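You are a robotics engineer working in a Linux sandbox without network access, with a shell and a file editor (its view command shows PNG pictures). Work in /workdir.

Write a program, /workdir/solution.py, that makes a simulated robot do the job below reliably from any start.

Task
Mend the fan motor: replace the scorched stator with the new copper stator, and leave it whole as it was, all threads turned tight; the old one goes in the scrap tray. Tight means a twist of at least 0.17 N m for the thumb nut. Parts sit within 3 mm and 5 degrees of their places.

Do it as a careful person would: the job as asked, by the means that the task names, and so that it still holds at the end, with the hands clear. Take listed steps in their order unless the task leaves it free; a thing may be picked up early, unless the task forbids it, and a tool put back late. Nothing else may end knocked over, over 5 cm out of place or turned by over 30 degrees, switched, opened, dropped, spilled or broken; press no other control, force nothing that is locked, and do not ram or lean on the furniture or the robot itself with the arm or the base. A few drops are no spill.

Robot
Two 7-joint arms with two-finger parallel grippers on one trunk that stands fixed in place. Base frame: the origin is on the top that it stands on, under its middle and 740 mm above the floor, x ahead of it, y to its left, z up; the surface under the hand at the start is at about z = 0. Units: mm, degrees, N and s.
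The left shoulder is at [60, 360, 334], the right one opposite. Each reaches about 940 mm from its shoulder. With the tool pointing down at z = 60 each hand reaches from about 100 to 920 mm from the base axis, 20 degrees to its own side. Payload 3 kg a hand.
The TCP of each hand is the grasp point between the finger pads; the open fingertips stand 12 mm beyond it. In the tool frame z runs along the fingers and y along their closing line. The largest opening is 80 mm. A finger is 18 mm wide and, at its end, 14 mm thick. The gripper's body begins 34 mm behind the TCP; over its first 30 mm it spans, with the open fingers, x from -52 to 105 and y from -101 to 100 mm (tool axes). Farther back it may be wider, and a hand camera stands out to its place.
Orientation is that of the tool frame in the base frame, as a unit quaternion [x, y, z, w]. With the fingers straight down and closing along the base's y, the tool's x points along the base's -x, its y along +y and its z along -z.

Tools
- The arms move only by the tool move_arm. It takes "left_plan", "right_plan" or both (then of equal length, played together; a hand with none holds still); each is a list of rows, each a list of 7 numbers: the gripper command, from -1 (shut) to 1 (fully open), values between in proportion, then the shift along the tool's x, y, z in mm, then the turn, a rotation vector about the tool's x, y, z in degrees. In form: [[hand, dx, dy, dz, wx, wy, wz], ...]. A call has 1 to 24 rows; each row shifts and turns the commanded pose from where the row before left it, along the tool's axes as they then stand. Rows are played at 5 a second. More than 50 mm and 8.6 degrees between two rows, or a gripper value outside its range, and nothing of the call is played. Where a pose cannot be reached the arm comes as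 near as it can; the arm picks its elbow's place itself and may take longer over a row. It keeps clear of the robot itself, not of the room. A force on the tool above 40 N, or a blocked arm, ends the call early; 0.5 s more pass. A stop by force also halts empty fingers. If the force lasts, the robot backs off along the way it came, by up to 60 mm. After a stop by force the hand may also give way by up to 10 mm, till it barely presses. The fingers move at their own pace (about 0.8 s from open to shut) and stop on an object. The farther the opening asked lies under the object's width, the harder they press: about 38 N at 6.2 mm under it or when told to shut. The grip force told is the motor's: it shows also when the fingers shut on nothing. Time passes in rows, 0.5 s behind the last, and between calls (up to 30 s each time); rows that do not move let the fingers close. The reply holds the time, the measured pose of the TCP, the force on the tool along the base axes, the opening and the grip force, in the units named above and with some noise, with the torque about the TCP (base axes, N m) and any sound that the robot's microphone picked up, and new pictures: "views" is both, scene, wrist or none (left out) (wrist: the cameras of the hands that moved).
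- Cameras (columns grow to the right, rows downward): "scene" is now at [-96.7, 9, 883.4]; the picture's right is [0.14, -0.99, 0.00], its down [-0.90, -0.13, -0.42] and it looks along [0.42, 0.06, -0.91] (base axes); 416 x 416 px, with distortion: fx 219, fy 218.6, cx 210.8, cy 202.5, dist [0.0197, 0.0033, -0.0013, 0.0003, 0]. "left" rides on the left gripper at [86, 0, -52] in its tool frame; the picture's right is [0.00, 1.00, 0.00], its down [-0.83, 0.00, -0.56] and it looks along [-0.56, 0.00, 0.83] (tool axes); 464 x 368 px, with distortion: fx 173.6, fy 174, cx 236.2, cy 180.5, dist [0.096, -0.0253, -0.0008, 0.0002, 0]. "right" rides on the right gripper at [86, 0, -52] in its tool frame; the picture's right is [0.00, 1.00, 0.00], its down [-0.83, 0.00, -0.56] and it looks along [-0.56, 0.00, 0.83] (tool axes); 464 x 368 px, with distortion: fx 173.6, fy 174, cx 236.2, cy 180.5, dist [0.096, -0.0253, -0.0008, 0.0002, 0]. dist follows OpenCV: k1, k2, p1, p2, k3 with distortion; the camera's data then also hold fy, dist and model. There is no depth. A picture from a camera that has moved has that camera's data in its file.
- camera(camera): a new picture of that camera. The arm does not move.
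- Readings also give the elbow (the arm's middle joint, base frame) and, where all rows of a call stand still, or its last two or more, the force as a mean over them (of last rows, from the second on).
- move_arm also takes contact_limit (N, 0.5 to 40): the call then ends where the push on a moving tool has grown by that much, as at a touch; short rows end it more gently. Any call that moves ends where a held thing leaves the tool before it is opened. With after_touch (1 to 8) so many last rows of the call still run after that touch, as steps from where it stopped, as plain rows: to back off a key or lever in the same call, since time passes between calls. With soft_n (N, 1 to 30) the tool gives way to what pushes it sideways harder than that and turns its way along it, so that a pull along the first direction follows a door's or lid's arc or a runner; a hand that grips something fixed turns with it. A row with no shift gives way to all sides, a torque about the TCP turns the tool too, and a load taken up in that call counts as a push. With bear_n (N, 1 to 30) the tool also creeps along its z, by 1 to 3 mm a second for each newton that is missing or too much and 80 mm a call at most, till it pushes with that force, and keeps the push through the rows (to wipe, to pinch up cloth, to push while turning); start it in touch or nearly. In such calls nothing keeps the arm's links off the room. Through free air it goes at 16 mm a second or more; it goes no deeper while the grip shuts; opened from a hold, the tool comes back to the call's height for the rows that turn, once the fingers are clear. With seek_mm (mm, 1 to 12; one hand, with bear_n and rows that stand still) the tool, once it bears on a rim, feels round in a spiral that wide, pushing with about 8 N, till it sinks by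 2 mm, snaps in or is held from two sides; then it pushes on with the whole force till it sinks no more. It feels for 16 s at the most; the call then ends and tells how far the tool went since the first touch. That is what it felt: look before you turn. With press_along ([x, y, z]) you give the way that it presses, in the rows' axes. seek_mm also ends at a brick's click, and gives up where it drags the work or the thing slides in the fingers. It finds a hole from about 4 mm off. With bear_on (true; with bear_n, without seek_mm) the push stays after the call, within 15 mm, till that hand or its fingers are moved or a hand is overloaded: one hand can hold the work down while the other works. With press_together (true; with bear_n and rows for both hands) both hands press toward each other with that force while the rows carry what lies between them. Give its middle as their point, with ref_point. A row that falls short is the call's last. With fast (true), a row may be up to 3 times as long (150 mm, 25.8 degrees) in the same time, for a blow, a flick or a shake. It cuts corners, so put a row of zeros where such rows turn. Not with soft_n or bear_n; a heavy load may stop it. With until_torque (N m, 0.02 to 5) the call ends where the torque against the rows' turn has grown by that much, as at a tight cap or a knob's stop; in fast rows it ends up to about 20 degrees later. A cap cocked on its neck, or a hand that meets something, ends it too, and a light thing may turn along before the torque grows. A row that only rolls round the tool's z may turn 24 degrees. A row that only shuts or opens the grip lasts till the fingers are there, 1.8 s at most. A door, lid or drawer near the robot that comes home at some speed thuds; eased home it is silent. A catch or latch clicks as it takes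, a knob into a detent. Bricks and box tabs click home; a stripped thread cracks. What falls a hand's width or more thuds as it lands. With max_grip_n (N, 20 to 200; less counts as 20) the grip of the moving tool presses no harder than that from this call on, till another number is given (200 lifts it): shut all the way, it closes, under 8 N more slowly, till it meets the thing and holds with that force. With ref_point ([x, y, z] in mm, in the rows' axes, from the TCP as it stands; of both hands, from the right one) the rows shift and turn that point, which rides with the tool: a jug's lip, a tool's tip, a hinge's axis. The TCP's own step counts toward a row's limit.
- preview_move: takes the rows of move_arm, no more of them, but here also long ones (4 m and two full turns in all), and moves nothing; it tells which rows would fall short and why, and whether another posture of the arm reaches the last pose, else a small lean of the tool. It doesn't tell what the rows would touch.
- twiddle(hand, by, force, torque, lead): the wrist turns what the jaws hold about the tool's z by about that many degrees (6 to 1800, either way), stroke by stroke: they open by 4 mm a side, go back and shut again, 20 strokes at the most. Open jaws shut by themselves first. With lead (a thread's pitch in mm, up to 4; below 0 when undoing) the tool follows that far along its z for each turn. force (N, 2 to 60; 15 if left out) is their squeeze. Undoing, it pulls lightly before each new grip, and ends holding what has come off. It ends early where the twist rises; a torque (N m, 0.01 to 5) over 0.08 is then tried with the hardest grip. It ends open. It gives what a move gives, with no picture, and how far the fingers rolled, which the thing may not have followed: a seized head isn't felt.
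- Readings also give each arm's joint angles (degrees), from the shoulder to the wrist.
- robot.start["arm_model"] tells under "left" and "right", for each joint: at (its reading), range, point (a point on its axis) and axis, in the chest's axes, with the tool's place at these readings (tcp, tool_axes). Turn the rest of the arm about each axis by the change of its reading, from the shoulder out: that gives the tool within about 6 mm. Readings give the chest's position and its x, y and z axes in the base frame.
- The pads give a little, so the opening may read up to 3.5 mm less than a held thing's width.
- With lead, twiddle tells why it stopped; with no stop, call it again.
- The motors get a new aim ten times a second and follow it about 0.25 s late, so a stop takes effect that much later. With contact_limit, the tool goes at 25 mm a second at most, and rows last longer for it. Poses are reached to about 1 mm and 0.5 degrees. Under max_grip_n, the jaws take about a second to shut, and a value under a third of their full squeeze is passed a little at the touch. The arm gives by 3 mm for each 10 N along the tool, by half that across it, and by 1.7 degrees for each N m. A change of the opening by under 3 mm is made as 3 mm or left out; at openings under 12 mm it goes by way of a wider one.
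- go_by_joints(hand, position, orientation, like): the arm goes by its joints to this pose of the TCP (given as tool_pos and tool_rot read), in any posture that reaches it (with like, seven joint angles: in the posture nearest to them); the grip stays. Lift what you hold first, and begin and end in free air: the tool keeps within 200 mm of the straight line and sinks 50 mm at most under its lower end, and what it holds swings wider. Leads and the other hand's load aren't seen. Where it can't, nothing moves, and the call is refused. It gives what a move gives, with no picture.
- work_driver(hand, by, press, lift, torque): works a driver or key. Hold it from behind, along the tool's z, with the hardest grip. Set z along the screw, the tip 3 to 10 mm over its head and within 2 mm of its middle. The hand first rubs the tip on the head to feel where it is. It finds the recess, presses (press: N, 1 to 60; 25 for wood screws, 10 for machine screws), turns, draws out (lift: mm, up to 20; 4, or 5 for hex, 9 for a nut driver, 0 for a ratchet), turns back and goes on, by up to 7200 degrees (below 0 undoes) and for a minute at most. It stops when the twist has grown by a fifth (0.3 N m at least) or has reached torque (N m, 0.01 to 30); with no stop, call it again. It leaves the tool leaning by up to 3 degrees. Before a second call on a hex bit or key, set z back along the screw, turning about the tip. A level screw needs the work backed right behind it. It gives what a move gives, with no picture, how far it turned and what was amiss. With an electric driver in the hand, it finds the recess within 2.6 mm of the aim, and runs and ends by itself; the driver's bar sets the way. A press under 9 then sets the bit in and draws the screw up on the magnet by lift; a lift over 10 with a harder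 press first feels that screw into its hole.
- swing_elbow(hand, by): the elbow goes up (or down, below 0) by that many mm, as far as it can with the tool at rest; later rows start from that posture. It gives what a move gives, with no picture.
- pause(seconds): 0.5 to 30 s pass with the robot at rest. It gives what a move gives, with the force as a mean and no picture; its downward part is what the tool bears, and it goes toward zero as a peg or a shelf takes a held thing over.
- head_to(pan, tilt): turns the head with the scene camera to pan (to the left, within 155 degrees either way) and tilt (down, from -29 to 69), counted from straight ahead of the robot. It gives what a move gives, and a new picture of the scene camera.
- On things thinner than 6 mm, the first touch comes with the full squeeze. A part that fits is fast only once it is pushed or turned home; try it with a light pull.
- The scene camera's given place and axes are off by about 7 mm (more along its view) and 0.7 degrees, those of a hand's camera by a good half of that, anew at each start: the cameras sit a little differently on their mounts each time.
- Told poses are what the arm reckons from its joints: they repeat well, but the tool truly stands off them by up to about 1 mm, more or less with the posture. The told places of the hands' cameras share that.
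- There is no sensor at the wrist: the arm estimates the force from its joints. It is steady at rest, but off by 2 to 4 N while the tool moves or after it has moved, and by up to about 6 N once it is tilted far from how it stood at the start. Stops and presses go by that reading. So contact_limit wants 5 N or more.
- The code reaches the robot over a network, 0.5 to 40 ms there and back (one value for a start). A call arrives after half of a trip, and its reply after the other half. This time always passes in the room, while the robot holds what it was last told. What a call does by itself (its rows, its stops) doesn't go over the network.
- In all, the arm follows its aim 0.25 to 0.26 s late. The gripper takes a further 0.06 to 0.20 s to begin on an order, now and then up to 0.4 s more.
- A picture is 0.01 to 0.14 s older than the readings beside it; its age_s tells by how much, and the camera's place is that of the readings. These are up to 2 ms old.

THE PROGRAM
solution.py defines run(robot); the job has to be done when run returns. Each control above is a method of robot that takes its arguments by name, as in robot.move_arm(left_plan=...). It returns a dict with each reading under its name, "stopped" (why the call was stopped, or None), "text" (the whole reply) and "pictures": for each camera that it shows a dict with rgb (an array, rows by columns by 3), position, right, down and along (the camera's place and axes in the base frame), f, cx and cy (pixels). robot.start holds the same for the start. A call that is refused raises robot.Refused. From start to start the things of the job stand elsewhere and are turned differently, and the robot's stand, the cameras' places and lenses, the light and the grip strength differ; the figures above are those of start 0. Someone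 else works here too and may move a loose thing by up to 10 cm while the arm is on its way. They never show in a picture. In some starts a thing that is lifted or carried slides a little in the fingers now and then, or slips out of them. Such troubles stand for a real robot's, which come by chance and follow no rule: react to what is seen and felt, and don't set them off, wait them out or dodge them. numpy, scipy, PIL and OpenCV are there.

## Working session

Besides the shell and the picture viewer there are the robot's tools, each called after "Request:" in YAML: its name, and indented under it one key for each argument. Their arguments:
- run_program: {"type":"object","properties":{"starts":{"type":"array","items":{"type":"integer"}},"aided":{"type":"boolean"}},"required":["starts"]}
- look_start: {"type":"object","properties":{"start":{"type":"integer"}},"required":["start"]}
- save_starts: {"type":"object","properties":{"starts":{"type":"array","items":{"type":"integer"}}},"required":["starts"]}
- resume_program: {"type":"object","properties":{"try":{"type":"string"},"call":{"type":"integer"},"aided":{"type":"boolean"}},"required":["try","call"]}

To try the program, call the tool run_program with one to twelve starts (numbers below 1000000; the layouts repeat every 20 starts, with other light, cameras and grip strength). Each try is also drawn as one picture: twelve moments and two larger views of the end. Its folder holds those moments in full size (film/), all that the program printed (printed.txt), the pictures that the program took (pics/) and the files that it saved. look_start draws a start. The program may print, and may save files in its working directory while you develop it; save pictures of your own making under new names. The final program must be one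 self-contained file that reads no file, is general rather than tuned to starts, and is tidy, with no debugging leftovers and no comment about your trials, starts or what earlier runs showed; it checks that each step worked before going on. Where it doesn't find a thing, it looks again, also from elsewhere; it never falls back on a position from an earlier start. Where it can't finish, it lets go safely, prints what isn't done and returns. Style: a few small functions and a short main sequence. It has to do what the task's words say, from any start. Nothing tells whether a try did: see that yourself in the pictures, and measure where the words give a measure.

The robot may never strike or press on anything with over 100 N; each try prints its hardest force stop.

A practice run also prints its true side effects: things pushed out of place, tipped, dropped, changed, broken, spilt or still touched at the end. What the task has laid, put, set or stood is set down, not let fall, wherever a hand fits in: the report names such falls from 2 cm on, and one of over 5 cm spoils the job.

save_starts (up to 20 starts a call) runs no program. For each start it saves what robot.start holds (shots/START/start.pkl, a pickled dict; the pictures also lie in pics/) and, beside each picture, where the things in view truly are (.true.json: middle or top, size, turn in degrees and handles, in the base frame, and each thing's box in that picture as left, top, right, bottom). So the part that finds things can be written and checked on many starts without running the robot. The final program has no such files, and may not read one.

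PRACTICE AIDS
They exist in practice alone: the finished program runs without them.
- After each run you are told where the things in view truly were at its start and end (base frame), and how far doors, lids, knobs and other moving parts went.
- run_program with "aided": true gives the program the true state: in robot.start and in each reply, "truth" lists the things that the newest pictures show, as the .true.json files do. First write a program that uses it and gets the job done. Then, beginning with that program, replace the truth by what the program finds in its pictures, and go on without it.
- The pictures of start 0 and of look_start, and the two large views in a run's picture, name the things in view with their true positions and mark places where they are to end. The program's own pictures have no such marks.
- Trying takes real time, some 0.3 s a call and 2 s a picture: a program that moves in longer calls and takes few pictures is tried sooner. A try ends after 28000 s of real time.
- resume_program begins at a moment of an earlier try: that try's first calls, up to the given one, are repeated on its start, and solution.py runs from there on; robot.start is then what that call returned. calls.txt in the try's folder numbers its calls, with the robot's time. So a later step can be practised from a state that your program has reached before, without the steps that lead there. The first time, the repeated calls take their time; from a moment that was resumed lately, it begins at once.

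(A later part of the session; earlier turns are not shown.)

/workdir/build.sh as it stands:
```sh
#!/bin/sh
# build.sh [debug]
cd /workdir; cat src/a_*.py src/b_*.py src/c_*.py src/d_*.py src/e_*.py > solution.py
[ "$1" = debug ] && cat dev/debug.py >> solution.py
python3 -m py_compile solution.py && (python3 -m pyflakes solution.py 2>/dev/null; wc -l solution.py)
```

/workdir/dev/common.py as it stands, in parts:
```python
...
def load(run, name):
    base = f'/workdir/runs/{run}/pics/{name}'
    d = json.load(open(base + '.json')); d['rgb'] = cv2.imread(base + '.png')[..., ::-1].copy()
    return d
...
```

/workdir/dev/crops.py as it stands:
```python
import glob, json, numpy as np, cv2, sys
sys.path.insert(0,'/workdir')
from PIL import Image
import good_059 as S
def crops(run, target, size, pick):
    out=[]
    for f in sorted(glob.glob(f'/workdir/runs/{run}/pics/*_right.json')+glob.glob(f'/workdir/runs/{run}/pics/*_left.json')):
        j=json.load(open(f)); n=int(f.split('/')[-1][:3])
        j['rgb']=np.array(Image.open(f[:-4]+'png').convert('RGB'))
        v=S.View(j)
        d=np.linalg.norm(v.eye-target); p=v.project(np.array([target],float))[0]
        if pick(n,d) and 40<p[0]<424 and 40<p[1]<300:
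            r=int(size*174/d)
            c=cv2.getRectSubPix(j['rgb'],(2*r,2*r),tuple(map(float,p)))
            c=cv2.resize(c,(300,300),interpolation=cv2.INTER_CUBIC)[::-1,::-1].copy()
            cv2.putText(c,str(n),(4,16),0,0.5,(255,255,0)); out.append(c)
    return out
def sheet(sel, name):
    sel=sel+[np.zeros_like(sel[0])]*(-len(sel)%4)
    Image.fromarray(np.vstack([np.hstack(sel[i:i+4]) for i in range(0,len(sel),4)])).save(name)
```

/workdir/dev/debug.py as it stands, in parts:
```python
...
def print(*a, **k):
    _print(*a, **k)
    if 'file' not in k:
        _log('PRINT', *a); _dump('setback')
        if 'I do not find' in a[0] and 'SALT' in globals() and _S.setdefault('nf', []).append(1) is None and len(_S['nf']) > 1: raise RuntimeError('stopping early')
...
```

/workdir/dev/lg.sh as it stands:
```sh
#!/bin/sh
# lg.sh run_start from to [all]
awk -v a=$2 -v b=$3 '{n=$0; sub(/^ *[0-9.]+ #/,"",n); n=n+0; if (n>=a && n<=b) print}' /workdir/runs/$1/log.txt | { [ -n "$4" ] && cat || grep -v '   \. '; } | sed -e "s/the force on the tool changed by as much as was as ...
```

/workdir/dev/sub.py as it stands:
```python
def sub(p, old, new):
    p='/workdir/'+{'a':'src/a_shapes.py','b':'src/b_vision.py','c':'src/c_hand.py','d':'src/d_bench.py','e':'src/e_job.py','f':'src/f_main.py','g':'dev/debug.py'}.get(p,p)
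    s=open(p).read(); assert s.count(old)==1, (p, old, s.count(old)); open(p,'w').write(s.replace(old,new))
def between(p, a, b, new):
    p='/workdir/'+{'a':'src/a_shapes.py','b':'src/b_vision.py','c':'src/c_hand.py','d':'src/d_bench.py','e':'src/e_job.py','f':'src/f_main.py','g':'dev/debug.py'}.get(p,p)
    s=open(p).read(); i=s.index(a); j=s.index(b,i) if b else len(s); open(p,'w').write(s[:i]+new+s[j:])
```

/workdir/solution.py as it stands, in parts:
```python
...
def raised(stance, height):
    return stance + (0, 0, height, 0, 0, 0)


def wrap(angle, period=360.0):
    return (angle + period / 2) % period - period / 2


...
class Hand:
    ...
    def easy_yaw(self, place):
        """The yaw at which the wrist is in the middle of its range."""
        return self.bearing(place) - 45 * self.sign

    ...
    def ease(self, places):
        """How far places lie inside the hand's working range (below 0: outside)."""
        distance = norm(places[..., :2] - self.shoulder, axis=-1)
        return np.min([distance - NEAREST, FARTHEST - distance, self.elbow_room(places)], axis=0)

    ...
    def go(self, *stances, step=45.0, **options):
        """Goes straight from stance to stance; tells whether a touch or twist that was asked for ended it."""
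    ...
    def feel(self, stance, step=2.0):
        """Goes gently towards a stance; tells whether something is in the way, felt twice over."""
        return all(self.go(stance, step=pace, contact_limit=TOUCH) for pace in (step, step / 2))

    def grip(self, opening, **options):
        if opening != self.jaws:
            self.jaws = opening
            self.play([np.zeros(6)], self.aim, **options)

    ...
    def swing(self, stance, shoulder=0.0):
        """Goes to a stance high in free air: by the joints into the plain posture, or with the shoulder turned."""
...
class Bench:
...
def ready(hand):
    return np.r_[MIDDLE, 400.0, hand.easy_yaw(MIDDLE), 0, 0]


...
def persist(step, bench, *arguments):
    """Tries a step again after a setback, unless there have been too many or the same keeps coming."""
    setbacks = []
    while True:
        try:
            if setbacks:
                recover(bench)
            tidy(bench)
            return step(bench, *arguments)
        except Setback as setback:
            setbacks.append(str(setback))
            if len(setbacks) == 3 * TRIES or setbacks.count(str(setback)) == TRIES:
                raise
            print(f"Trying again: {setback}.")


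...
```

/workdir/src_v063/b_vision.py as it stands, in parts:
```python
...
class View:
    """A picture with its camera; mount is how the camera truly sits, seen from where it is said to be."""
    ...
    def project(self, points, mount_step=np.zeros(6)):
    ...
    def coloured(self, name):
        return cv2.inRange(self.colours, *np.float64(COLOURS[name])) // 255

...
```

```bash
cd /workdir && grep " #641 " runs/063_start99/log.txt | cut -c150-420; W=150 dev/lg.sh 063_start95 466 478 all | sed 's/\[.hardest.*//'; grep -l "does not take" runs/0[4-6]*/printed.txt | wc -l; ls -d runs/0[4-6]* | wc -l
```

```text
9, -87] ['stopped in row 5 (right hand): the force on the tool passed its limit at 40 N (the readings are from after the stop); the commanded pose is now the me']
 713.3 #467 r move 1 [336.4 37.8 37.7 105.0 0.2 -0.1] o 21.7 F [3.5 0.5 -1.2] Tz -0.21 q [36 25 15 137 -22 18 -33] 
 718.2 #468 r move 22 [145.4 30.9 133.0 -121.2 -0.2 0.0] o 21.7 F [1.3 -0.6 -2.3] Tz -0.23 q [9 -4 69 156 9 25 -167] 
 720.4 #469 r move 8 [176.1 23.5 220.8 -121.3 -0.2 0.0] o 21.7 F [1.2 0.3 -0.7] Tz -0.03 q [21 -24 53 152 27 46 -185] 
 722.6 #470 r go_b 0 {'hand': 'right'} [176.2 23.1 219.8 -121.1 0.1 -0.2] o 21.7 F [1.0 1.3 -1.3] Tz -0.11 q [73 -15 0 154 0 41 -166] 
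 724.7 #471 r move 8 [145.9 30.3 132.5 -121.2 -0.3 0.3] o 21.7 F [0.6 -0.3 -0.5] Tz -0.16 q [74 -1 3 156 0 25 -161] 
 725.4 #472 r move 1 pic [146.1 30.3 132.5 -121.2 -0.3 0.3] o 21.7 F [0.7 -0.3 -0.4] Tz -0.17 q [74 -1 3 156 0 25 -161] 
 725.4 #472 spot motor True [0.7] [ 202. 89.9 0.4 -141.8] err [-1. -1.1 0.4] yaw -0.8 tilt 0
 726.4 #473 r move 1 pic [146.0 30.3 132.6 -121.2 -0.3 0.3] o 21.7 F [0.7 -0.3 -0.5] Tz -0.17 q [74 -1 3 156 0 25 -161] 
 726.4 #473 inhand thumb nut fit 0.78 seen [ -0.9 0.1 -14.7 0. 3.7 0. ] kept [ 0.1 0. -16.6 0. 0. 0. ] err [1. 2.1 0. ] yaw 0.0 tilt 1
 726.4 #473 inhand thumb nut fit 0.81 seen [ 4.2 0.1 -17.7 0. 1.6 0. ] kept [ 0.1 0. -16.6 0. 0. 0. ] err [1. 2.1 0. ] yaw 0.0 tilt 1
 727.9 #474 r move 4 [164.9 60.5 131.4 -121.4 -5.2 -0.1] o 21.7 F [1.1 -0.4 -1.3] Tz -0.31 q [73 4 2 146 2 33 -165] 
 729.9 #475 r move 11 cl [164.8 60.4 120.7 -121.3 -5.2 -0.2] o 21.7 F [0.5 3.0 -0.7] Tz -0.09 q [72 6 2 146 2 32 -165] ["stopped in row 7: TOUCH
 731.1 #476 r move 10 cl [164.9 60.7 120.7 -121.3 -5.2 -0.2] o 21.7 F [0.0 2.9 -0.2] Tz -0.09 q [72 6 2 146 2 32 -165] ["stopped in row 4: TOUCH
 731.1 #476 lower True [ 0.5 0.6 5. -0.1 0.3 -0.2]
 734.5 #477 r move 10 {'bear_n': 4} [164.5 60.7 120.5 3.6 -5.2 -0.3] o 21.7 F [0.5 1.9 2.4] Tz 0.04 q [87 4 -10 150 -10 23 82] 
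 735.8 #478 r move 4 cl [164.4 60.2 122.9 3.7 -5.3 -0.4] o 21.7 F [1.1 2.3 -2.0] Tz -0.13 q [87 4 -10 150 -10 23 82] 
4
211
```

```bash
cd /workdir && python3 - <<'E'
import sys; sys.path.insert(0,'dev')
from sub import *
sub('e', '''    except Setback as setback:
        print(f"Giving up: {setback}. Not done: {'; '.join(step[0] for step in steps)}.")
''', '''    except Exception as trouble:  # whatever it was, the hands still have to let go
        print(f"Giving up: {trouble}. Not done: {'; '.join(step[0] for step in steps)}.")
''')
E
./build.sh; python3 dev/unused.py; awk 'length>120' solution.py | wc -l; grep -n -i "truth\|open(\|pickle\|_log\|start [0-9]\|trial\|earlier run\|debug" solution.py; grep -n "print(" solution.py; cp solution.py good_064.py; md5sum solution.py
```

```text
1780 solution.py
dups []
0
1591:            print(f"Trying again: {setback}.")
1778:        print(f"Giving up: {trouble}. Not done: {'; '.join(step[0] for step in steps)}.")
113764f0d78edb1dd6c856d2f7d564f5  solution.py
```

Request:
run_program:
  starts: [100,101,102,103,104,105,106,107,108,109,110,111]

```text
start 100: the program ran to its end; ended at 879 s after 542 calls; force stops 0; side effects: none; picture: runs/064_start100/film.png
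truly, at the start (base frame, mm): motor base middle [255.0, 141.0, 52.0], turned -132.0 degrees; copper stator middle [314.0, -30.0, 20.0], turned 19.0 degrees; bearing bracket middle [255.0, 141.0, 82.0], turned -132.0 degrees; thumb nut middle [287.0, 176.0, 101.0], turned -132.0 degrees; thumb nut middle [223.0, 105.0, 101.0], turned -132.0 degrees; scorched stator middle [255.0, 141.0, 47.0], turned -132.0 degrees; scrap top [290.0, -170.0, 4.0], turned -90.0 degrees; fan motor leaflet middle [558.0, 180.0, 133.0], turned -100.0 degrees; rotor block middle [360.0, 270.0, 10.0], turned -90.0 degrees; scrap tray middle [290.0, -170.0, 11.0], turned -90.0 degrees
truly, at the end (base frame, mm): motor base middle [257.0, 136.0, 52.0], turned -131.0 degrees; copper stator middle [257.0, 135.0, 47.0], turned -41.0 degrees; rotor middle [257.0, 135.0, 71.0], turned -86.0 degrees; bearing bracket middle [257.0, 135.0, 82.0], turned -130.0 degrees; thumb nut middle [288.0, 172.0, 101.0], turned 88.0 degrees; thumb nut middle [225.0, 99.0, 101.0], turned 38.0 degrees; scorched stator middle [293.0, -172.0, 24.0], turned -45.0 degrees; scrap top [290.0, -170.0, 4.0], turned -90.0 degrees

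start 101: the program ran to its end; ended at 1045 s after 629 calls; force stops 1, the hardest at 40 N; side effects: none; picture: runs/064_start101/film.png
truly, at the start (base frame, mm): motor base middle [325.0, -93.0, 52.0], turned -94.0 degrees; copper stator middle [164.0, -1.0, 20.0], turned 153.0 degrees; bearing bracket middle [325.0, -93.0, 82.0], turned -94.0 degrees; thumb nut middle [329.0, -45.0, 101.0], turned -94.0 degrees; thumb nut middle [322.0, -141.0, 101.0], turned -94.0 degrees; scorched stator middle [325.0, -93.0, 47.0], turned -94.0 degrees; scrap top [170.0, -135.0, 4.0], turned -50.0 degrees; fan motor leaflet middle [562.0, 2.0, 133.0], turned -88.0 degrees; iron yoke middle [380.0, -540.0, 12.0], turned -90.0 degrees; fibre spacer middle [292.0, -498.0, 20.0], turned -90.0 degrees; primary coil middle [290.0, -405.0, 14.0], turned -90.0 degrees; fibre spacer middle [292.0, -582.0, 20.0], turned -90.0 degrees; spacer board middle [250.0, -540.0, 9.0], turned -90.0 degrees; transformer leaflet middle [569.0, -750.0, 133.0], turned -90.0 degrees
truly, at the end (base frame, mm): motor base middle [324.0, -95.0, 52.0], turned -95.0 degrees; copper stator middle [324.0, -96.0, 47.0], turned 84.0 degrees; rotor middle [324.0, -96.0, 71.0], turned -96.0 degrees; thrust collar middle [324.0, -95.0, 82.0], turned -96.0 degrees; bearing bracket middle [324.0, -96.0, 82.0], turned -96.0 degrees; thumb nut middle [329.0, -48.0, 101.0], turned -52.0 degrees; thumb nut middle [320.0, -143.0, 101.0], turned 118.0 degrees; scorched stator middle [168.0, -134.0, 24.0], turned -50.0 degrees; scrap top [170.0, -135.0, 4.0], turned -50.0 degrees
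Trying again: the thumb nut slipped out of the fingers.

start 102: the program ran to its end; ended at 921 s after 578 calls; force stops 0; side effects: none; picture: runs/064_start102/film.png
truly, at the start (base frame, mm): motor base middle [329.0, 26.0, 52.0], turned -60.0 degrees; copper stator middle [203.0, -127.0, 20.0], turned 124.0 degrees; bearing bracket middle [329.0, 26.0, 82.0], turned -60.0 degrees; thumb nut middle [305.0, 67.0, 101.0], turned -60.0 degrees; thumb nut middle [353.0, -16.0, 101.0], turned -60.0 degrees; scorched stator middle [329.0, 26.0, 47.0], turned -60.0 degrees; scrap top [240.0, -270.0, 4.0], turned -90.0 degrees; fan motor leaflet middle [526.0, -65.0, 133.0], turned -87.0 degrees; scrap tray middle [240.0, -270.0, 11.0], turned -90.0 degrees; rotor block middle [310.0, 170.0, 10.0], turned -90.0 degrees; primary coil middle [290.0, -505.0, 14.0], turned -90.0 degrees
truly, at the end (base frame, mm): motor base middle [331.0, 27.0, 52.0], turned -62.0 degrees; copper stator middle [331.0, 27.0, 47.0], turned -152.0 degrees; rotor middle [331.0, 27.0, 71.0], turned -62.0 degrees; bearing bracket middle [331.0, 26.0, 82.0], turned -62.0 degrees; thumb nut middle [308.0, 69.0, 101.0], turned -157.0 degrees; thumb nut middle [353.0, -15.0, 101.0], turned 128.0 degrees; scorched stator middle [241.0, -269.0, 24.0], turned -120.0 degrees; scrap top [240.0, -270.0, 4.0], turned -90.0 degrees

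start 103: the program ran to its end; ended at 929 s after 578 calls; force stops 0; side effects: none; picture: runs/064_start103/film.png
truly, at the start (base frame, mm): motor base middle [328.0, 32.0, 52.0], turned -117.0 degrees; copper stator middle [190.0, 110.0, 20.0], turned -105.0 degrees; rotor middle [328.0, 32.0, 71.0], turned -117.0 degrees; bearing bracket middle [328.0, 32.0, 82.0], turned -117.0 degrees; thumb nut middle [306.0, -11.0, 101.0], turned -117.0 degrees; scorched stator middle [328.0, 32.0, 47.0], turned -117.0 degrees; scrap top [112.0, -154.0, 4.0], turned -42.0 degrees; fan motor leaflet middle [534.0, 100.0, 133.0], turned -91.0 degrees; primary coil middle [290.0, -455.0, 14.0], turned -90.0 degrees; rotor block middle [310.0, 220.0, 10.0], turned -90.0 degrees
truly, at the end (base frame, mm): motor base middle [327.0, 31.0, 52.0], turned -117.0 degrees; copper stator middle [327.0, 31.0, 47.0], turned -117.0 degrees; rotor middle [327.0, 31.0, 71.0], turned -113.0 degrees; bearing bracket middle [328.0, 31.0, 82.0], turned -117.0 degrees; thumb nut middle [349.0, 74.0, 101.0], turned -126.0 degrees; thumb nut middle [305.0, -12.0, 101.0], turned 43.0 degrees; scorched stator middle [112.0, -154.0, 24.0], turned -132.0 degrees; scrap top [112.0, -154.0, 4.0], turned -42.0 degrees

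start 104: the program ran to its end; ended at 1140 s after 638 calls; force stops 1, the hardest at 40 N; side effects: none; picture: runs/064_start104/film.png
truly, at the start (base frame, mm): motor base middle [350.0, 82.0, 52.0], turned -113.0 degrees; copper stator middle [195.0, 81.0, 20.0], turned -16.0 degrees; bearing bracket middle [350.0, 82.0, 82.0], turned -113.0 degrees; thumb nut middle [369.0, 126.0, 101.0], turned -113.0 degrees; thumb nut middle [331.0, 38.0, 101.0], turned -113.0 degrees; scorched stator middle [350.0, 82.0, 47.0], turned -113.0 degrees; scrap top [187.0, -114.0, 4.0], turned 146.0 degrees; fan motor leaflet middle [556.0, 171.0, 133.0], turned -87.0 degrees; rotor block middle [360.0, 270.0, 10.0], turned -90.0 degrees
truly, at the end (base frame, mm): motor base middle [348.0, 80.0, 52.0], turned -114.0 degrees; copper stator middle [348.0, 80.0, 47.0], turned -24.0 degrees; rotor middle [348.0, 80.0, 71.0], turned -115.0 degrees; bearing bracket middle [348.0, 80.0, 82.0], turned -114.0 degrees; thumb nut middle [368.0, 124.0, 101.0], turned -174.0 degrees; thumb nut middle [329.0, 36.0, 101.0], turned 53.0 degrees; scorched stator middle [187.0, -113.0, 24.0], turned -109.0 degrees; scrap top [187.0, -114.0, 4.0], turned 146.0 degrees
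Trying again: the thumb nut is not where it was.

start 105: the program ran to its end; ended at 890 s after 560 calls; force stops 0; side effects: none; picture: runs/064_start105/film.png
truly, at the start (base frame, mm): motor base middle [150.0, 51.0, 52.0], turned -80.0 degrees; copper stator middle [298.0, -19.0, 20.0], turned 18.0 degrees; bearing bracket middle [150.0, 51.0, 82.0], turned -80.0 degrees; thumb nut middle [141.0, 98.0, 101.0], turned -80.0 degrees; thumb nut middle [158.0, 3.0, 101.0], turned -80.0 degrees; scorched stator middle [150.0, 51.0, 47.0], turned -80.0 degrees; scrap top [290.0, -170.0, 4.0], turned -90.0 degrees; fan motor leaflet middle [579.0, 51.0, 133.0], turned -91.0 degrees; rotor block middle [360.0, 270.0, 10.0], turned -90.0 degrees; scrap tray middle [290.0, -170.0, 11.0], turned -90.0 degrees; primary coil middle [340.0, -405.0, 14.0], turned -90.0 degrees
truly, at the end (base frame, mm): motor base middle [149.0, 47.0, 52.0], turned -82.0 degrees; copper stator middle [149.0, 47.0, 47.0], turned 8.0 degrees; rotor middle [149.0, 47.0, 71.0], turned -82.0 degrees; bearing bracket middle [148.0, 47.0, 82.0], turned -82.0 degrees; thumb nut middle [142.0, 94.0, 101.0], turned 170.0 degrees; thumb nut middle [156.0, -1.0, 101.0], turned -159.0 degrees; scorched stator middle [291.0, -171.0, 24.0], turned -30.0 degrees; scrap top [290.0, -170.0, 4.0], turned -90.0 degrees

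start 106: the program ran to its end; ended at 925 s after 564 calls; force stops 0; side effects: none; picture: runs/064_start106/film.png
truly, at the start (base frame, mm): motor base middle [321.0, 120.0, 52.0], turned -59.0 degrees; copper stator middle [328.0, -43.0, 20.0], turned 142.0 degrees; bearing bracket middle [321.0, 120.0, 82.0], turned -59.0 degrees; thumb nut middle [297.0, 161.0, 101.0], turned -59.0 degrees; thumb nut middle [346.0, 78.0, 101.0], turned -59.0 degrees; scorched stator middle [321.0, 120.0, 47.0], turned -59.0 degrees; scrap top [290.0, -170.0, 4.0], turned -90.0 degrees; fan motor leaflet middle [579.0, 121.0, 133.0], turned -90.0 degrees; rotor block middle [360.0, 270.0, 10.0], turned -90.0 degrees; scrap tray middle [290.0, -170.0, 11.0], turned -90.0 degrees
truly, at the end (base frame, mm): motor base middle [321.0, 121.0, 52.0], turned -60.0 degrees; copper stator middle [321.0, 121.0, 47.0], turned -150.0 degrees; rotor middle [321.0, 121.0, 71.0], turned -60.0 degrees; bearing bracket middle [321.0, 121.0, 82.0], turned -61.0 degrees; thumb nut middle [297.0, 163.0, 101.0], turned -55.0 degrees; thumb nut middle [344.0, 79.0, 101.0], turned -135.0 degrees; scorched stator middle [291.0, -169.0, 24.0], turned -60.0 degrees; scrap top [290.0, -170.0, 4.0], turned -90.0 degrees

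start 107: the program ran to its end; ended at 906 s after 580 calls; force stops 0; side effects: none; picture: runs/064_start107/film.png
truly, at the start (base frame, mm): motor base middle [188.0, 139.0, 52.0], turned -115.0 degrees; copper stator middle [295.0, -67.0, 20.0], turned -169.0 degrees; bearing bracket middle [188.0, 139.0, 82.0], turned -115.0 degrees; thumb nut middle [208.0, 182.0, 101.0], turned -115.0 degrees; thumb nut middle [168.0, 95.0, 101.0], turned -115.0 degrees; scorched stator middle [188.0, 139.0, 47.0], turned -115.0 degrees; scrap top [152.0, -163.0, 4.0], turned -132.0 degrees; fan motor leaflet middle [570.0, -41.0, 133.0], turned -99.0 degrees; rotor block middle [360.0, 170.0, 10.0], turned -90.0 degrees
truly, at the end (base frame, mm): motor base middle [187.0, 139.0, 52.0], turned -115.0 degrees; copper stator middle [187.0, 139.0, 47.0], turned 155.0 degrees; rotor middle [187.0, 139.0, 71.0], turned -114.0 degrees; bearing bracket middle [186.0, 139.0, 82.0], turned -115.0 degrees; thumb nut middle [208.0, 183.0, 101.0], turned -80.0 degrees; thumb nut middle [167.0, 95.0, 101.0], turned 115.0 degrees; scorched stator middle [153.0, -162.0, 24.0], turned -147.0 degrees; scrap top [152.0, -163.0, 4.0], turned -132.0 degrees

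start 108: the program ran to its end; ended at 989 s after 593 calls; force stops 0; side effects: none; picture: runs/064_start108/film.png
truly, at the start (base frame, mm): motor base middle [180.0, 78.0, 52.0], turned -97.0 degrees; copper stator middle [393.0, -25.0, 20.0], turned 146.0 degrees; bearing bracket middle [180.0, 78.0, 82.0], turned -97.0 degrees; thumb nut middle [186.0, 125.0, 101.0], turned -97.0 degrees; thumb nut middle [174.0, 30.0, 101.0], turned -97.0 degrees; scorched stator middle [180.0, 78.0, 47.0], turned -97.0 degrees; scrap top [261.0, -87.0, 4.0], turned -23.0 degrees; fan motor leaflet middle [623.0, -5.0, 133.0], turned -93.0 degrees; rotor block middle [360.0, 270.0, 10.0], turned -90.0 degrees
truly, at the end (base frame, mm): motor base middle [176.0, 76.0, 52.0], turned -98.0 degrees; copper stator middle [177.0, 77.0, 47.0], turned 82.0 degrees; rotor middle [176.0, 76.0, 71.0], turned -97.0 degrees; bearing bracket middle [177.0, 76.0, 82.0], turned -98.0 degrees; thumb nut middle [183.0, 124.0, 101.0], turned -171.0 degrees; thumb nut middle [169.0, 29.0, 101.0], turned 143.0 degrees; scorched stator middle [261.0, -88.0, 24.0], turned -98.0 degrees; scrap top [261.0, -87.0, 4.0], turned -23.0 degrees
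Trying again: the new stator is not where it was.

start 109: the program ran to its end; ended at 899 s after 545 calls; force stops 1, the hardest at 40 N; side effects: none; picture: runs/064_start109/film.png
truly, at the start (base frame, mm): motor base middle [326.0, -11.0, 52.0], turned -86.0 degrees; copper stator middle [160.0, -42.0, 20.0], turned -56.0 degrees; rotor middle [326.0, -11.0, 71.0], turned -86.0 degrees; bearing bracket middle [326.0, -11.0, 82.0], turned -86.0 degrees; thumb nut middle [323.0, 37.0, 101.0], turned -86.0 degrees; thumb nut middle [330.0, -58.0, 101.0], turned -86.0 degrees; scorched stator middle [326.0, -11.0, 47.0], turned -86.0 degrees; scrap top [240.0, -220.0, 4.0], turned -90.0 degrees; fan motor leaflet middle [558.0, 38.0, 133.0], turned -93.0 degrees; primary coil middle [290.0, -455.0, 14.0], turned -90.0 degrees; rotor block middle [310.0, 220.0, 10.0], turned -90.0 degrees; fibre spacer middle [292.0, -548.0, 20.0], turned -90.0 degrees; iron yoke middle [380.0, -590.0, 12.0], turned -90.0 degrees; scrap tray middle [240.0, -220.0, 11.0], turned -90.0 degrees
truly, at the end (base frame, mm): motor base middle [325.0, -12.0, 52.0], turned -85.0 degrees; copper stator middle [325.0, -12.0, 47.0], turned -85.0 degrees; rotor middle [325.0, -12.0, 71.0], turned -86.0 degrees; bearing bracket middle [324.0, -12.0, 82.0], turned -86.0 degrees; thumb nut middle [321.0, 36.0, 101.0], turned -43.0 degrees; thumb nut middle [329.0, -59.0, 101.0], turned -66.0 degrees; scorched stator middle [239.0, -219.0, 24.0], turned -90.0 degrees; scrap top [240.0, -220.0, 4.0], turned -90.0 degrees

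start 110: the program ran to its end; ended at 1047 s after 611 calls; force stops 0; side effects: none; picture: runs/064_start110/film.png
truly, at the start (base frame, mm): motor base middle [166.0, 67.0, 52.0], turned -113.0 degrees; copper stator middle [324.0, 27.0, 20.0], turned -29.0 degrees; bearing bracket middle [166.0, 67.0, 82.0], turned -113.0 degrees; thumb nut middle [185.0, 111.0, 101.0], turned -113.0 degrees; thumb nut middle [147.0, 22.0, 101.0], turned -113.0 degrees; scorched stator middle [166.0, 67.0, 47.0], turned -113.0 degrees; scrap top [290.0, -170.0, 4.0], turned -90.0 degrees; fan motor leaflet middle [542.0, 160.0, 133.0], turned -100.0 degrees; rotor block middle [360.0, 270.0, 10.0], turned -90.0 degrees; scrap tray middle [290.0, -170.0, 11.0], turned -90.0 degrees; primary coil middle [340.0, -405.0, 14.0], turned -90.0 degrees
truly, at the end (base frame, mm): motor base middle [166.0, 66.0, 52.0], turned -114.0 degrees; copper stator middle [165.0, 66.0, 47.0], turned -24.0 degrees; rotor middle [165.0, 66.0, 71.0], turned -114.0 degrees; bearing bracket middle [165.0, 67.0, 82.0], turned -114.0 degrees; thumb nut middle [185.0, 110.0, 101.0], turned -122.0 degrees; thumb nut middle [146.0, 22.0, 101.0], turned -137.0 degrees; scorched stator middle [292.0, -170.0, 24.0], turned -15.0 degrees; scrap top [290.0, -170.0, 4.0], turned -90.0 degrees
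Trying again: the thumb nut is not where it was.

start 111: the program ran to its end; ended at 866 s after 555 calls; force stops 0; side effects: none; picture: runs/064_start111/film.png
truly, at the start (base frame, mm): motor base middle [310.0, 105.0, 52.0], turned -103.0 degrees; copper stator middle [184.0, -38.0, 20.0], turned 23.0 degrees; bearing bracket middle [310.0, 105.0, 82.0], turned -103.0 degrees; scorched stator middle [310.0, 105.0, 47.0], turned -103.0 degrees; scrap top [153.0, 123.0, 4.0], turned 8.0 degrees; fan motor leaflet middle [529.0, 166.0, 133.0], turned -93.0 degrees; rotor block middle [310.0, 320.0, 10.0], turned -90.0 degrees
truly, at the end (base frame, mm): motor base middle [312.0, 104.0, 52.0], turned -104.0 degrees; copper stator middle [312.0, 104.0, 47.0], turned -14.0 degrees; rotor middle [312.0, 104.0, 71.0], turned -89.0 degrees; bearing bracket middle [312.0, 104.0, 82.0], turned -104.0 degrees; thumb nut middle [323.0, 151.0, 101.0], turned 175.0 degrees; thumb nut middle [300.0, 58.0, 101.0], turned 126.0 degrees; scorched stator middle [153.0, 123.0, 24.0], turned -112.0 degrees; scrap top [153.0, 123.0, 4.0], turned 8.0 degrees
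```

```bash
cd /workdir && cat dev/probe.py | cut -c1-220; python3 - <<'E'
import sys; sys.path.insert(0,'dev')
from crops import *
P={100:(257,136),101:(324,-95),102:(331,27),103:(327,31),104:(348,80),105:(149,47),106:(321,121),107:(187,139),108:(176,76),109:(325,-12),110:(166,66),111:(312,104)}
sel=[]
for s,(x,y) in P.items():
    # the last picture in which the collar can be seen (brass about the shaft), and the very last close one
    best=None
    for f in sorted(glob.glob(f'runs/064_start{s}/pics/*_right.json')+glob.glob(f'runs/064_start{s}/pics/*_left.json')):
        j=json.load(open(f)); n=int(f.split('/')[-1][:3])
        if n<330: continue
        j['rgb']=np.array(Image.open(f[:-4]+'png').convert('RGB')); v=S.View(j)
        if np.linalg.norm(v.eye-(x,y,80))>170: continue
        p=v.project(np.array([[x,y,86.]]))[0].astype(int)
        if 20<p[0]<444 and 20<p[1]<300 and v.coloured('brass')[p[1]-9:p[1]+9,p[0]-9:p[0]+9].mean()>0.3 and (best is None or n-best<35): best=n
    a=crops(f'064_start{s}',np.array([x,y,75]),62,lambda n,d:n==best)
    b=crops(f'064_start{s}',np.array([x,y,85]),75,lambda n,d:d<170 and n>450)
    for c in (a[-1] if a else np.zeros((300,300,3),np.uint8), b[-1]):
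        c=cv2.resize(c,(200,200),interpolation=cv2.INTER_AREA); cv2.putText(c,str(s),(160,14),0,0.5,(0,255,255)); sel.append(c)
Image.fromarray(np.vstack([np.hstack(sel[i:i+6]) for i in range(0,24,6)])).save('pics/final064.png')
E
```

```text
def run(robot):
    bench = Bench(robot)
    hand = bench.hands[SIDE]
    hand.swing(ready(hand))
    hand.grip(34.0)
    for x, y in NUTS:
        at = np.r_[x, y, 110.2, hand.easy_yaw((x, y)), 0, 0]
        hand.go(raised(at, 60))
        hand.feel(at, step=4.0)
        base = []
        for k in range(4):
            hand.go(hand.aim + (0, 0, 0, 1.5, 0, 0))
            base.append(hand.torque)
        hand.grip(0, max_grip_n=200)
        seen = []
        for k in range(24):
            hand.go(hand.aim + (0, 0, 0, 1.5, 0, 0))
            seen.append(round(hand.torque - np.mean(base), 2))
        print('open', base, 'opening', hand.opening, 'undoing', [float(s) for s in seen])
        hand.grip(34.0)
        hand.go(raised(hand.aim, 60))
```

View /workdir/pics/final064.png

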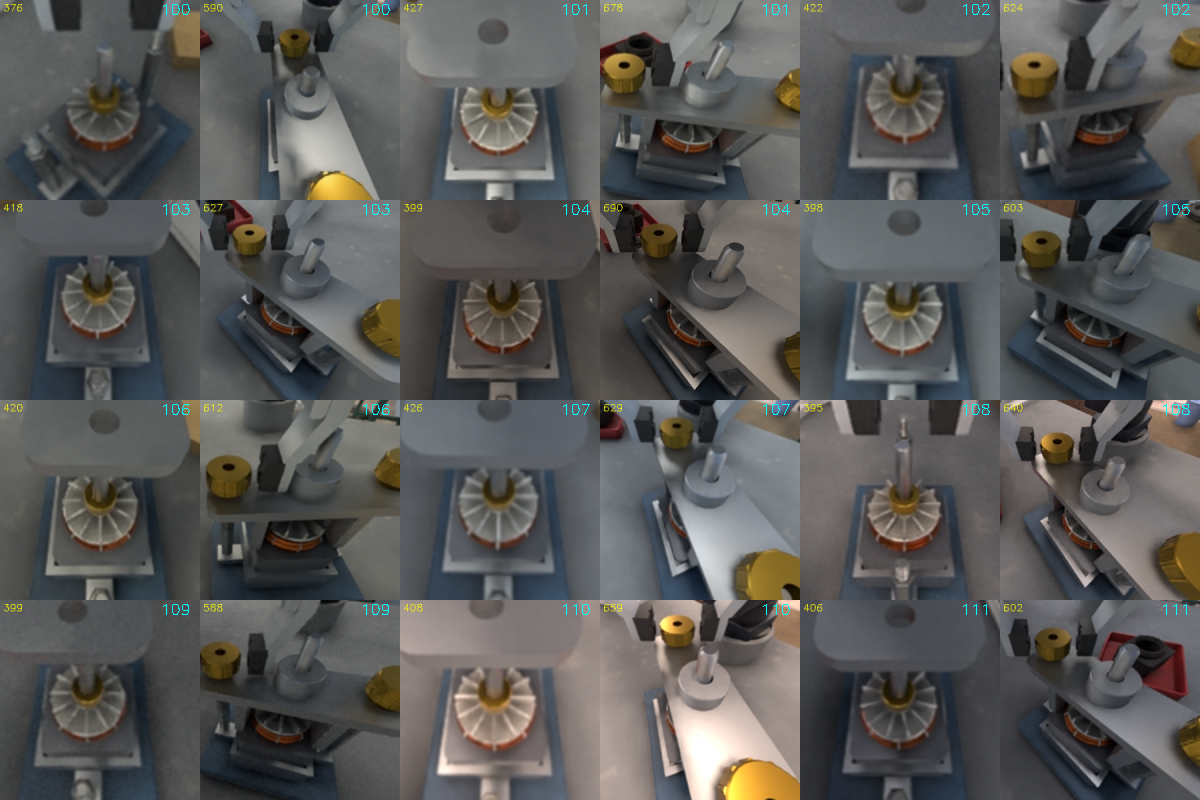

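```bash
cd /workdir && cp good_064.py solution.py && for s in $(seq 100 111); do echo -n "$s:$(tail -1 runs/064_start$s/calls.txt | cut -d' ' -f1,2) "; done; echo; cat >> solution.py <<'E'


ENDS = {879: ((288, 172), (225, 99)), 1045: ((329, -48), (320, -143)), 921: ((308, 69), (353, -15)), 929: ((349, 74), (305, -12)),
        1140: ((368, 124), (329, 36)), 890: ((142, 94), (156, -1)), 925: ((297, 163), (344, 79)), 906: ((208, 183), (167, 95)),
        989: ((183, 124), (169, 29)), 899: ((321, 36), (329, -59)), 1047: ((185, 110), (146, 22)), 866: ((323, 151), (300, 58))}


def run(robot):
    bench = Bench(robot)
    nuts = np.array(ENDS[min(ENDS, key=lambda t: abs(t - robot.start['time_s']))], float)
    hand = max(bench.hands, key=lambda h: h.ease(nuts).min())
    axis = np.degrees(np.arctan2(*(nuts[0] - nuts[1])[::-1]))
    hand.swing(ready(hand))
    hand.grip(34.0)
    for x, y in nuts:
        easy = hand.easy_yaw((x, y))
        at = np.r_[x, y, 110.2, easy + wrap(axis - 20 - easy, 180), 0, 0]
        hand.go(raised(at, 70))
        if hand.twist > 25:
            hand.go(raised(at, 110)); hand.swing(raised(at, 110))
        hand.go(raised(at, 40))
        hand.feel(at, step=4.0)
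        base = []
        for k in range(4):
            hand.go(hand.aim + (0, 0, 0, 1.5, 0, 0))
            base.append(hand.torque)
        hand.grip(0, max_grip_n=200)
        seen = []
        for k in range(24):
            hand.go(hand.aim + (0, 0, 0, 1.5, 0, 0))
            seen.append(round(hand.torque - np.mean(base), 2))
        print('opening', hand.opening, 'peak %.2f' % -min(seen), 'last %.2f' % -np.mean(seen[-4:]), [int(-100 * s) for s in seen[::2]])
        hand.grip(34.0)
        hand.go(raised(hand.aim, 70))
E
python3 -m py_compile solution.py
```

```text
100:542 878.8 101:629 1044.5 102:578 920.8 103:578 929.2 104:638 1139.9 105:560 890.0 106:564 925.2 107:580 905.7 108:593 988.7 109:545 899.0 110:611 1046.5 111:555 865.6 
```

Request:
resume_program:
  try: "064_start109"
  call: 545

```text
start 109: the program ran to its end; ended at 960 s after 70 calls; force stops 1, the hardest at 40 N; side effects: none; picture: runs/065_start109/film.png
truly, at the start (base frame, mm): motor base middle [326.0, -11.0, 52.0], turned -86.0 degrees; copper stator middle [160.0, -42.0, 20.0], turned -56.0 degrees; rotor middle [326.0, -11.0, 71.0], turned -86.0 degrees; bearing bracket middle [326.0, -11.0, 82.0], turned -86.0 degrees; thumb nut middle [323.0, 37.0, 101.0], turned -86.0 degrees; thumb nut middle [330.0, -58.0, 101.0], turned -86.0 degrees; scorched stator middle [326.0, -11.0, 47.0], turned -86.0 degrees; scrap top [240.0, -220.0, 4.0], turned -90.0 degrees; fan motor leaflet middle [558.0, 38.0, 133.0], turned -93.0 degrees; primary coil middle [290.0, -455.0, 14.0], turned -90.0 degrees; rotor block middle [310.0, 220.0, 10.0], turned -90.0 degrees; fibre spacer middle [292.0, -548.0, 20.0], turned -90.0 degrees; iron yoke middle [380.0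, -590.0, 12.0], turned -90.0 degrees; scrap tray middle [240.0, -220.0, 11.0], turned -90.0 degrees
truly, at the end (base frame, mm): motor base middle [325.0, -12.0, 52.0], turned -85.0 degrees; copper stator middle [325.0, -12.0, 47.0], turned -85.0 degrees; rotor middle [325.0, -12.0, 71.0], turned -86.0 degrees; bearing bracket middle [324.0, -12.0, 82.0], turned -85.0 degrees; thumb nut middle [321.0, 36.0, 101.0], turned -41.0 degrees; thumb nut middle [329.0, -59.0, 101.0], turned -43.0 degrees; scorched stator middle [239.0, -219.0, 24.0], turned -90.0 degrees; scrap top [240.0, -220.0, 4.0], turned -90.0 degrees; scrap tray middle [240.0, -220.0, 11.0], turned -90.0 degrees; fan motor leaflet middle [558.0, 38.0, 133.0], turned -93.0 degrees; rotor block middle [310.0, 220.0, 10.0], turned -90.0 degrees; primary coil middle [290.0, -455.0, 14.0], turned -90.0 degrees; primary coil middle [200.0, -455.0, 14.0], turned -90.0 degrees
opening 21.6 peak 0.46 last 0.23 [46, 46, 46, 40, 34, 22, 32, 5, 16, 3, 8, 32]
opening 21.8 peak 0.64 last 0.32 [13, 18, 4, 32, 62, 42, 55, 42, 48, 24, 40, 34]
```

Request:
resume_program:
  try: "064_start100"
  call: 542

```text
start 100: the program ran to its end; ended at 941 s after 70 calls; force stops 0; side effects: none; picture: runs/066_start100/film.png
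truly, at the start (base frame, mm): motor base middle [255.0, 141.0, 52.0], turned -132.0 degrees; copper stator middle [314.0, -30.0, 20.0], turned 19.0 degrees; bearing bracket middle [255.0, 141.0, 82.0], turned -132.0 degrees; thumb nut middle [287.0, 176.0, 101.0], turned -132.0 degrees; thumb nut middle [223.0, 105.0, 101.0], turned -132.0 degrees; scorched stator middle [255.0, 141.0, 47.0], turned -132.0 degrees; scrap top [290.0, -170.0, 4.0], turned -90.0 degrees; fan motor leaflet middle [558.0, 180.0, 133.0], turned -100.0 degrees; rotor block middle [360.0, 270.0, 10.0], turned -90.0 degrees; scrap tray middle [290.0, -170.0, 11.0], turned -90.0 degrees
truly, at the end (base frame, mm): motor base middle [257.0, 136.0, 52.0], turned -131.0 degrees; copper stator middle [257.0, 135.0, 47.0], turned -41.0 degrees; rotor middle [257.0, 135.0, 71.0], turned -86.0 degrees; bearing bracket middle [257.0, 135.0, 82.0], turned -130.0 degrees; thumb nut middle [288.0, 172.0, 101.0], turned 124.0 degrees; thumb nut middle [225.0, 99.0, 101.0], turned 47.0 degrees; scorched stator middle [293.0, -172.0, 24.0], turned -45.0 degrees; scrap top [290.0, -170.0, 4.0], turned -90.0 degrees; rotor block middle [360.0, 270.0, 10.0], turned -90.0 degrees; scrap tray middle [290.0, -170.0, 11.0], turned -90.0 degrees; fan motor leaflet middle [558.0, 180.0, 133.0], turned -100.0 degrees
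opening 22.9 peak 0.32 last 0.16 [23, 32, 16, 27, 24, 21, 21, 15, 14, 16, 14, 17]
opening 21.6 peak 0.36 last 0.24 [26, 8, 21, 17, 13, 13, -5, -14, 18, 36, 32, 24]
```

Request:
resume_program:
  try: "064_start101"
  call: 629

```text
start 101: the program ran to its end; ended at 1104 s after 70 calls; force stops 1, the hardest at 40 N; side effects: none; picture: runs/067_start101/film.png
truly, at the start (base frame, mm): motor base middle [325.0, -93.0, 52.0], turned -94.0 degrees; copper stator middle [164.0, -1.0, 20.0], turned 153.0 degrees; bearing bracket middle [325.0, -93.0, 82.0], turned -94.0 degrees; thumb nut middle [329.0, -45.0, 101.0], turned -94.0 degrees; thumb nut middle [322.0, -141.0, 101.0], turned -94.0 degrees; scorched stator middle [325.0, -93.0, 47.0], turned -94.0 degrees; scrap top [170.0, -135.0, 4.0], turned -50.0 degrees; fan motor leaflet middle [562.0, 2.0, 133.0], turned -88.0 degrees; iron yoke middle [380.0, -540.0, 12.0], turned -90.0 degrees; fibre spacer middle [292.0, -498.0, 20.0], turned -90.0 degrees; primary coil middle [290.0, -405.0, 14.0], turned -90.0 degrees; fibre spacer middle [292.0, -582.0, 20.0], turned -90.0 degrees; spacer board middle [250.0, -540.0, 9.0], turned -90.0 degrees; transformer leaflet middle [569.0, -750.0, 133.0], turned -90.0 degrees
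truly, at the end (base frame, mm): motor base middle [324.0, -95.0, 52.0], turned -95.0 degrees; copper stator middle [324.0, -96.0, 47.0], turned 84.0 degrees; rotor middle [324.0, -96.0, 71.0], turned -96.0 degrees; bearing bracket middle [324.0, -96.0, 82.0], turned -96.0 degrees; thumb nut middle [329.0, -48.0, 101.0], turned -17.0 degrees; thumb nut middle [320.0, -143.0, 101.0], turned 129.0 degrees; scorched stator middle [168.0, -134.0, 24.0], turned -50.0 degrees; scrap top [170.0, -135.0, 4.0], turned -50.0 degrees; scrap tray middle [170.0, -135.0, 11.0], turned -50.0 degrees; fan motor leaflet middle [562.0, 2.0, 133.0], turned -88.0 degrees; primary coil middle [290.0, -405.0, 14.0], turned -90.0 degrees; primary coil middle [200.0, -405.0, 14.0], turned -90.0 degrees; fibre spacer middle [292.0, -498.0, 20.0], turned -90.0 degrees; fibre spacer middle [208.0, -498.0, 20.0], turned -90.0 degrees; iron yoke middle [380.0, -540.0, 12.0], turned -90.0 degrees; spacer board middle [250.0, -540.0, 9.0], turned -90.0 degrees
opening 22.6 peak 0.36 last 0.09 [30, 28, 32, 24, 18, 18, 9, 5, 10, 9, 16, 9]
opening 21.6 peak 0.23 last 0.14 [17, 20, 21, 22, 7, 2, 4, -7, 19, 18, 17, 18]
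```

Request:
resume_program:
  try: "064_start102"
  call: 578

```text
start 102: the program ran to its end; ended at 981 s after 70 calls; force stops 0; side effects: none; picture: runs/068_start102/film.png
truly, at the start (base frame, mm): motor base middle [329.0, 26.0, 52.0], turned -60.0 degrees; copper stator middle [203.0, -127.0, 20.0], turned 124.0 degrees; bearing bracket middle [329.0, 26.0, 82.0], turned -60.0 degrees; thumb nut middle [305.0, 67.0, 101.0], turned -60.0 degrees; thumb nut middle [353.0, -16.0, 101.0], turned -60.0 degrees; scorched stator middle [329.0, 26.0, 47.0], turned -60.0 degrees; scrap top [240.0, -270.0, 4.0], turned -90.0 degrees; fan motor leaflet middle [526.0, -65.0, 133.0], turned -87.0 degrees; scrap tray middle [240.0, -270.0, 11.0], turned -90.0 degrees; rotor block middle [310.0, 170.0, 10.0], turned -90.0 degrees; primary coil middle [290.0, -505.0, 14.0], turned -90.0 degrees
truly, at the end (base frame, mm): motor base middle [331.0, 27.0, 52.0], turned -62.0 degrees; copper stator middle [331.0, 27.0, 47.0], turned -152.0 degrees; rotor middle [331.0, 27.0, 71.0], turned -62.0 degrees; bearing bracket middle [331.0, 26.0, 82.0], turned -62.0 degrees; thumb nut middle [308.0, 69.0, 101.0], turned -155.0 degrees; thumb nut middle [353.0, -15.0, 101.0], turned 161.0 degrees; scorched stator middle [241.0, -269.0, 24.0], turned -120.0 degrees; scrap top [240.0, -270.0, 4.0], turned -90.0 degrees; fan motor leaflet middle [526.0, -65.0, 133.0], turned -87.0 degrees; rotor block middle [310.0, 170.0, 10.0], turned -90.0 degrees; scrap tray middle [240.0, -270.0, 11.0], turned -90.0 degrees
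opening 21.6 peak 0.42 last 0.22 [26, 38, 28, 27, 18, 14, 1, -5, -18, -20, -8, 32]
opening 21.6 peak 0.43 last 0.10 [28, 43, 36, 25, 22, 27, 22, 25, 13, 11, 5, 12]
```

Request:
resume_program:
  try: "064_start103"
  call: 578

```text
start 103: the program ran to its end; ended at 991 s after 70 calls; force stops 0; side effects: none; picture: runs/069_start103/film.png
truly, at the start (base frame, mm): motor base middle [328.0, 32.0, 52.0], turned -117.0 degrees; copper stator middle [190.0, 110.0, 20.0], turned -105.0 degrees; rotor middle [328.0, 32.0, 71.0], turned -117.0 degrees; bearing bracket middle [328.0, 32.0, 82.0], turned -117.0 degrees; thumb nut middle [306.0, -11.0, 101.0], turned -117.0 degrees; scorched stator middle [328.0, 32.0, 47.0], turned -117.0 degrees; scrap top [112.0, -154.0, 4.0], turned -42.0 degrees; fan motor leaflet middle [534.0, 100.0, 133.0], turned -91.0 degrees; primary coil middle [290.0, -455.0, 14.0], turned -90.0 degrees; rotor block middle [310.0, 220.0, 10.0], turned -90.0 degrees
truly, at the end (base frame, mm): motor base middle [327.0, 31.0, 52.0], turned -117.0 degrees; copper stator middle [328.0, 31.0, 47.0], turned -117.0 degrees; rotor middle [327.0, 31.0, 71.0], turned -113.0 degrees; bearing bracket middle [328.0, 31.0, 82.0], turned -116.0 degrees; thumb nut middle [349.0, 74.0, 101.0], turned -120.0 degrees; thumb nut middle [305.0, -12.0, 101.0], turned 62.0 degrees; scorched stator middle [112.0, -154.0, 24.0], turned -132.0 degrees; scrap top [112.0, -154.0, 4.0], turned -42.0 degrees; fan motor leaflet middle [534.0, 100.0, 133.0], turned -91.0 degrees; rotor block middle [314.0, 231.0, 10.0], turned -88.0 degrees; scrap tray middle [112.0, -154.0, 11.0], turned -42.0 degrees
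opening 21.4 peak 0.45 last 0.40 [31, 44, 25, 18, 32, 36, 14, 20, 20, 26, 40, 45]
opening 21.4 peak 0.45 last 0.20 [13, 0, 5, 1, 10, 41, 34, 28, 25, 33, 27, 24]
```

Request:
resume_program:
  try: "064_start104"
  call: 638

```text
start 104: the program ran to its end; ended at 1201 s after 70 calls; force stops 1, the hardest at 40 N; side effects: none; picture: runs/070_start104/film.png
truly, at the start (base frame, mm): motor base middle [350.0, 82.0, 52.0], turned -113.0 degrees; copper stator middle [195.0, 81.0, 20.0], turned -16.0 degrees; bearing bracket middle [350.0, 82.0, 82.0], turned -113.0 degrees; thumb nut middle [369.0, 126.0, 101.0], turned -113.0 degrees; thumb nut middle [331.0, 38.0, 101.0], turned -113.0 degrees; scorched stator middle [350.0, 82.0, 47.0], turned -113.0 degrees; scrap top [187.0, -114.0, 4.0], turned 146.0 degrees; fan motor leaflet middle [556.0, 171.0, 133.0], turned -87.0 degrees; rotor block middle [360.0, 270.0, 10.0], turned -90.0 degrees
truly, at the end (base frame, mm): motor base middle [348.0, 80.0, 52.0], turned -114.0 degrees; copper stator middle [348.0, 80.0, 47.0], turned -24.0 degrees; rotor middle [348.0, 80.0, 71.0], turned -114.0 degrees; bearing bracket middle [348.0, 80.0, 82.0], turned -114.0 degrees; thumb nut middle [368.0, 124.0, 101.0], turned -161.0 degrees; thumb nut middle [329.0, 36.0, 101.0], turned 63.0 degrees; scorched stator middle [187.0, -113.0, 24.0], turned -109.0 degrees; scrap top [187.0, -114.0, 4.0], turned 146.0 degrees; scrap tray middle [187.0, -114.0, 11.0], turned 146.0 degrees; fan motor leaflet middle [556.0, 171.0, 133.0], turned -87.0 degrees; rotor block middle [359.0, 270.0, 10.0], turned -90.0 degrees
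opening 21.6 peak 0.45 last 0.35 [26, 13, 20, 7, 4, -14, -1, 32, 40, 32, 26, 36]
opening 21.8 peak 0.62 last 0.51 [19, 17, 27, 11, 12, 17, 2, 17, 51, 60, 56, 50]
```

Request:
resume_program:
  try: "064_start105"
  call: 560

```text
start 105: the program ran to its end; ended at 950 s after 70 calls; force stops 0; side effects: none; picture: runs/071_start105/film.png
truly, at the start (base frame, mm): motor base middle [150.0, 51.0, 52.0], turned -80.0 degrees; copper stator middle [298.0, -19.0, 20.0], turned 18.0 degrees; bearing bracket middle [150.0, 51.0, 82.0], turned -80.0 degrees; thumb nut middle [141.0, 98.0, 101.0], turned -80.0 degrees; thumb nut middle [158.0, 3.0, 101.0], turned -80.0 degrees; scorched stator middle [150.0, 51.0, 47.0], turned -80.0 degrees; scrap top [290.0, -170.0, 4.0], turned -90.0 degrees; fan motor leaflet middle [579.0, 51.0, 133.0], turned -91.0 degrees; rotor block middle [360.0, 270.0, 10.0], turned -90.0 degrees; scrap tray middle [290.0, -170.0, 11.0], turned -90.0 degrees; primary coil middle [340.0, -405.0, 14.0], turned -90.0 degrees
truly, at the end (base frame, mm): motor base middle [149.0, 47.0, 52.0], turned -82.0 degrees; copper stator middle [149.0, 47.0, 47.0], turned 8.0 degrees; rotor middle [149.0, 47.0, 71.0], turned -82.0 degrees; bearing bracket middle [148.0, 47.0, 82.0], turned -82.0 degrees; thumb nut middle [142.0, 94.0, 101.0], turned -175.0 degrees; thumb nut middle [156.0, -1.0, 101.0], turned -129.0 degrees; scrap tray middle [290.0, -170.0, 11.0], turned -90.0 degrees; rotor block middle [360.0, 269.0, 10.0], turned -90.0 degrees; fan motor leaflet middle [579.0, 51.0, 133.0], turned -91.0 degrees
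opening 21.6 peak 0.50 last 0.13 [28, 7, -4, -15, -8, -4, 17, 50, 48, 41, 28, 0]
opening 21.6 peak 0.48 last 0.17 [-4, 16, 36, 46, 18, 44, 16, 12, 23, 8, 8, 15]
```

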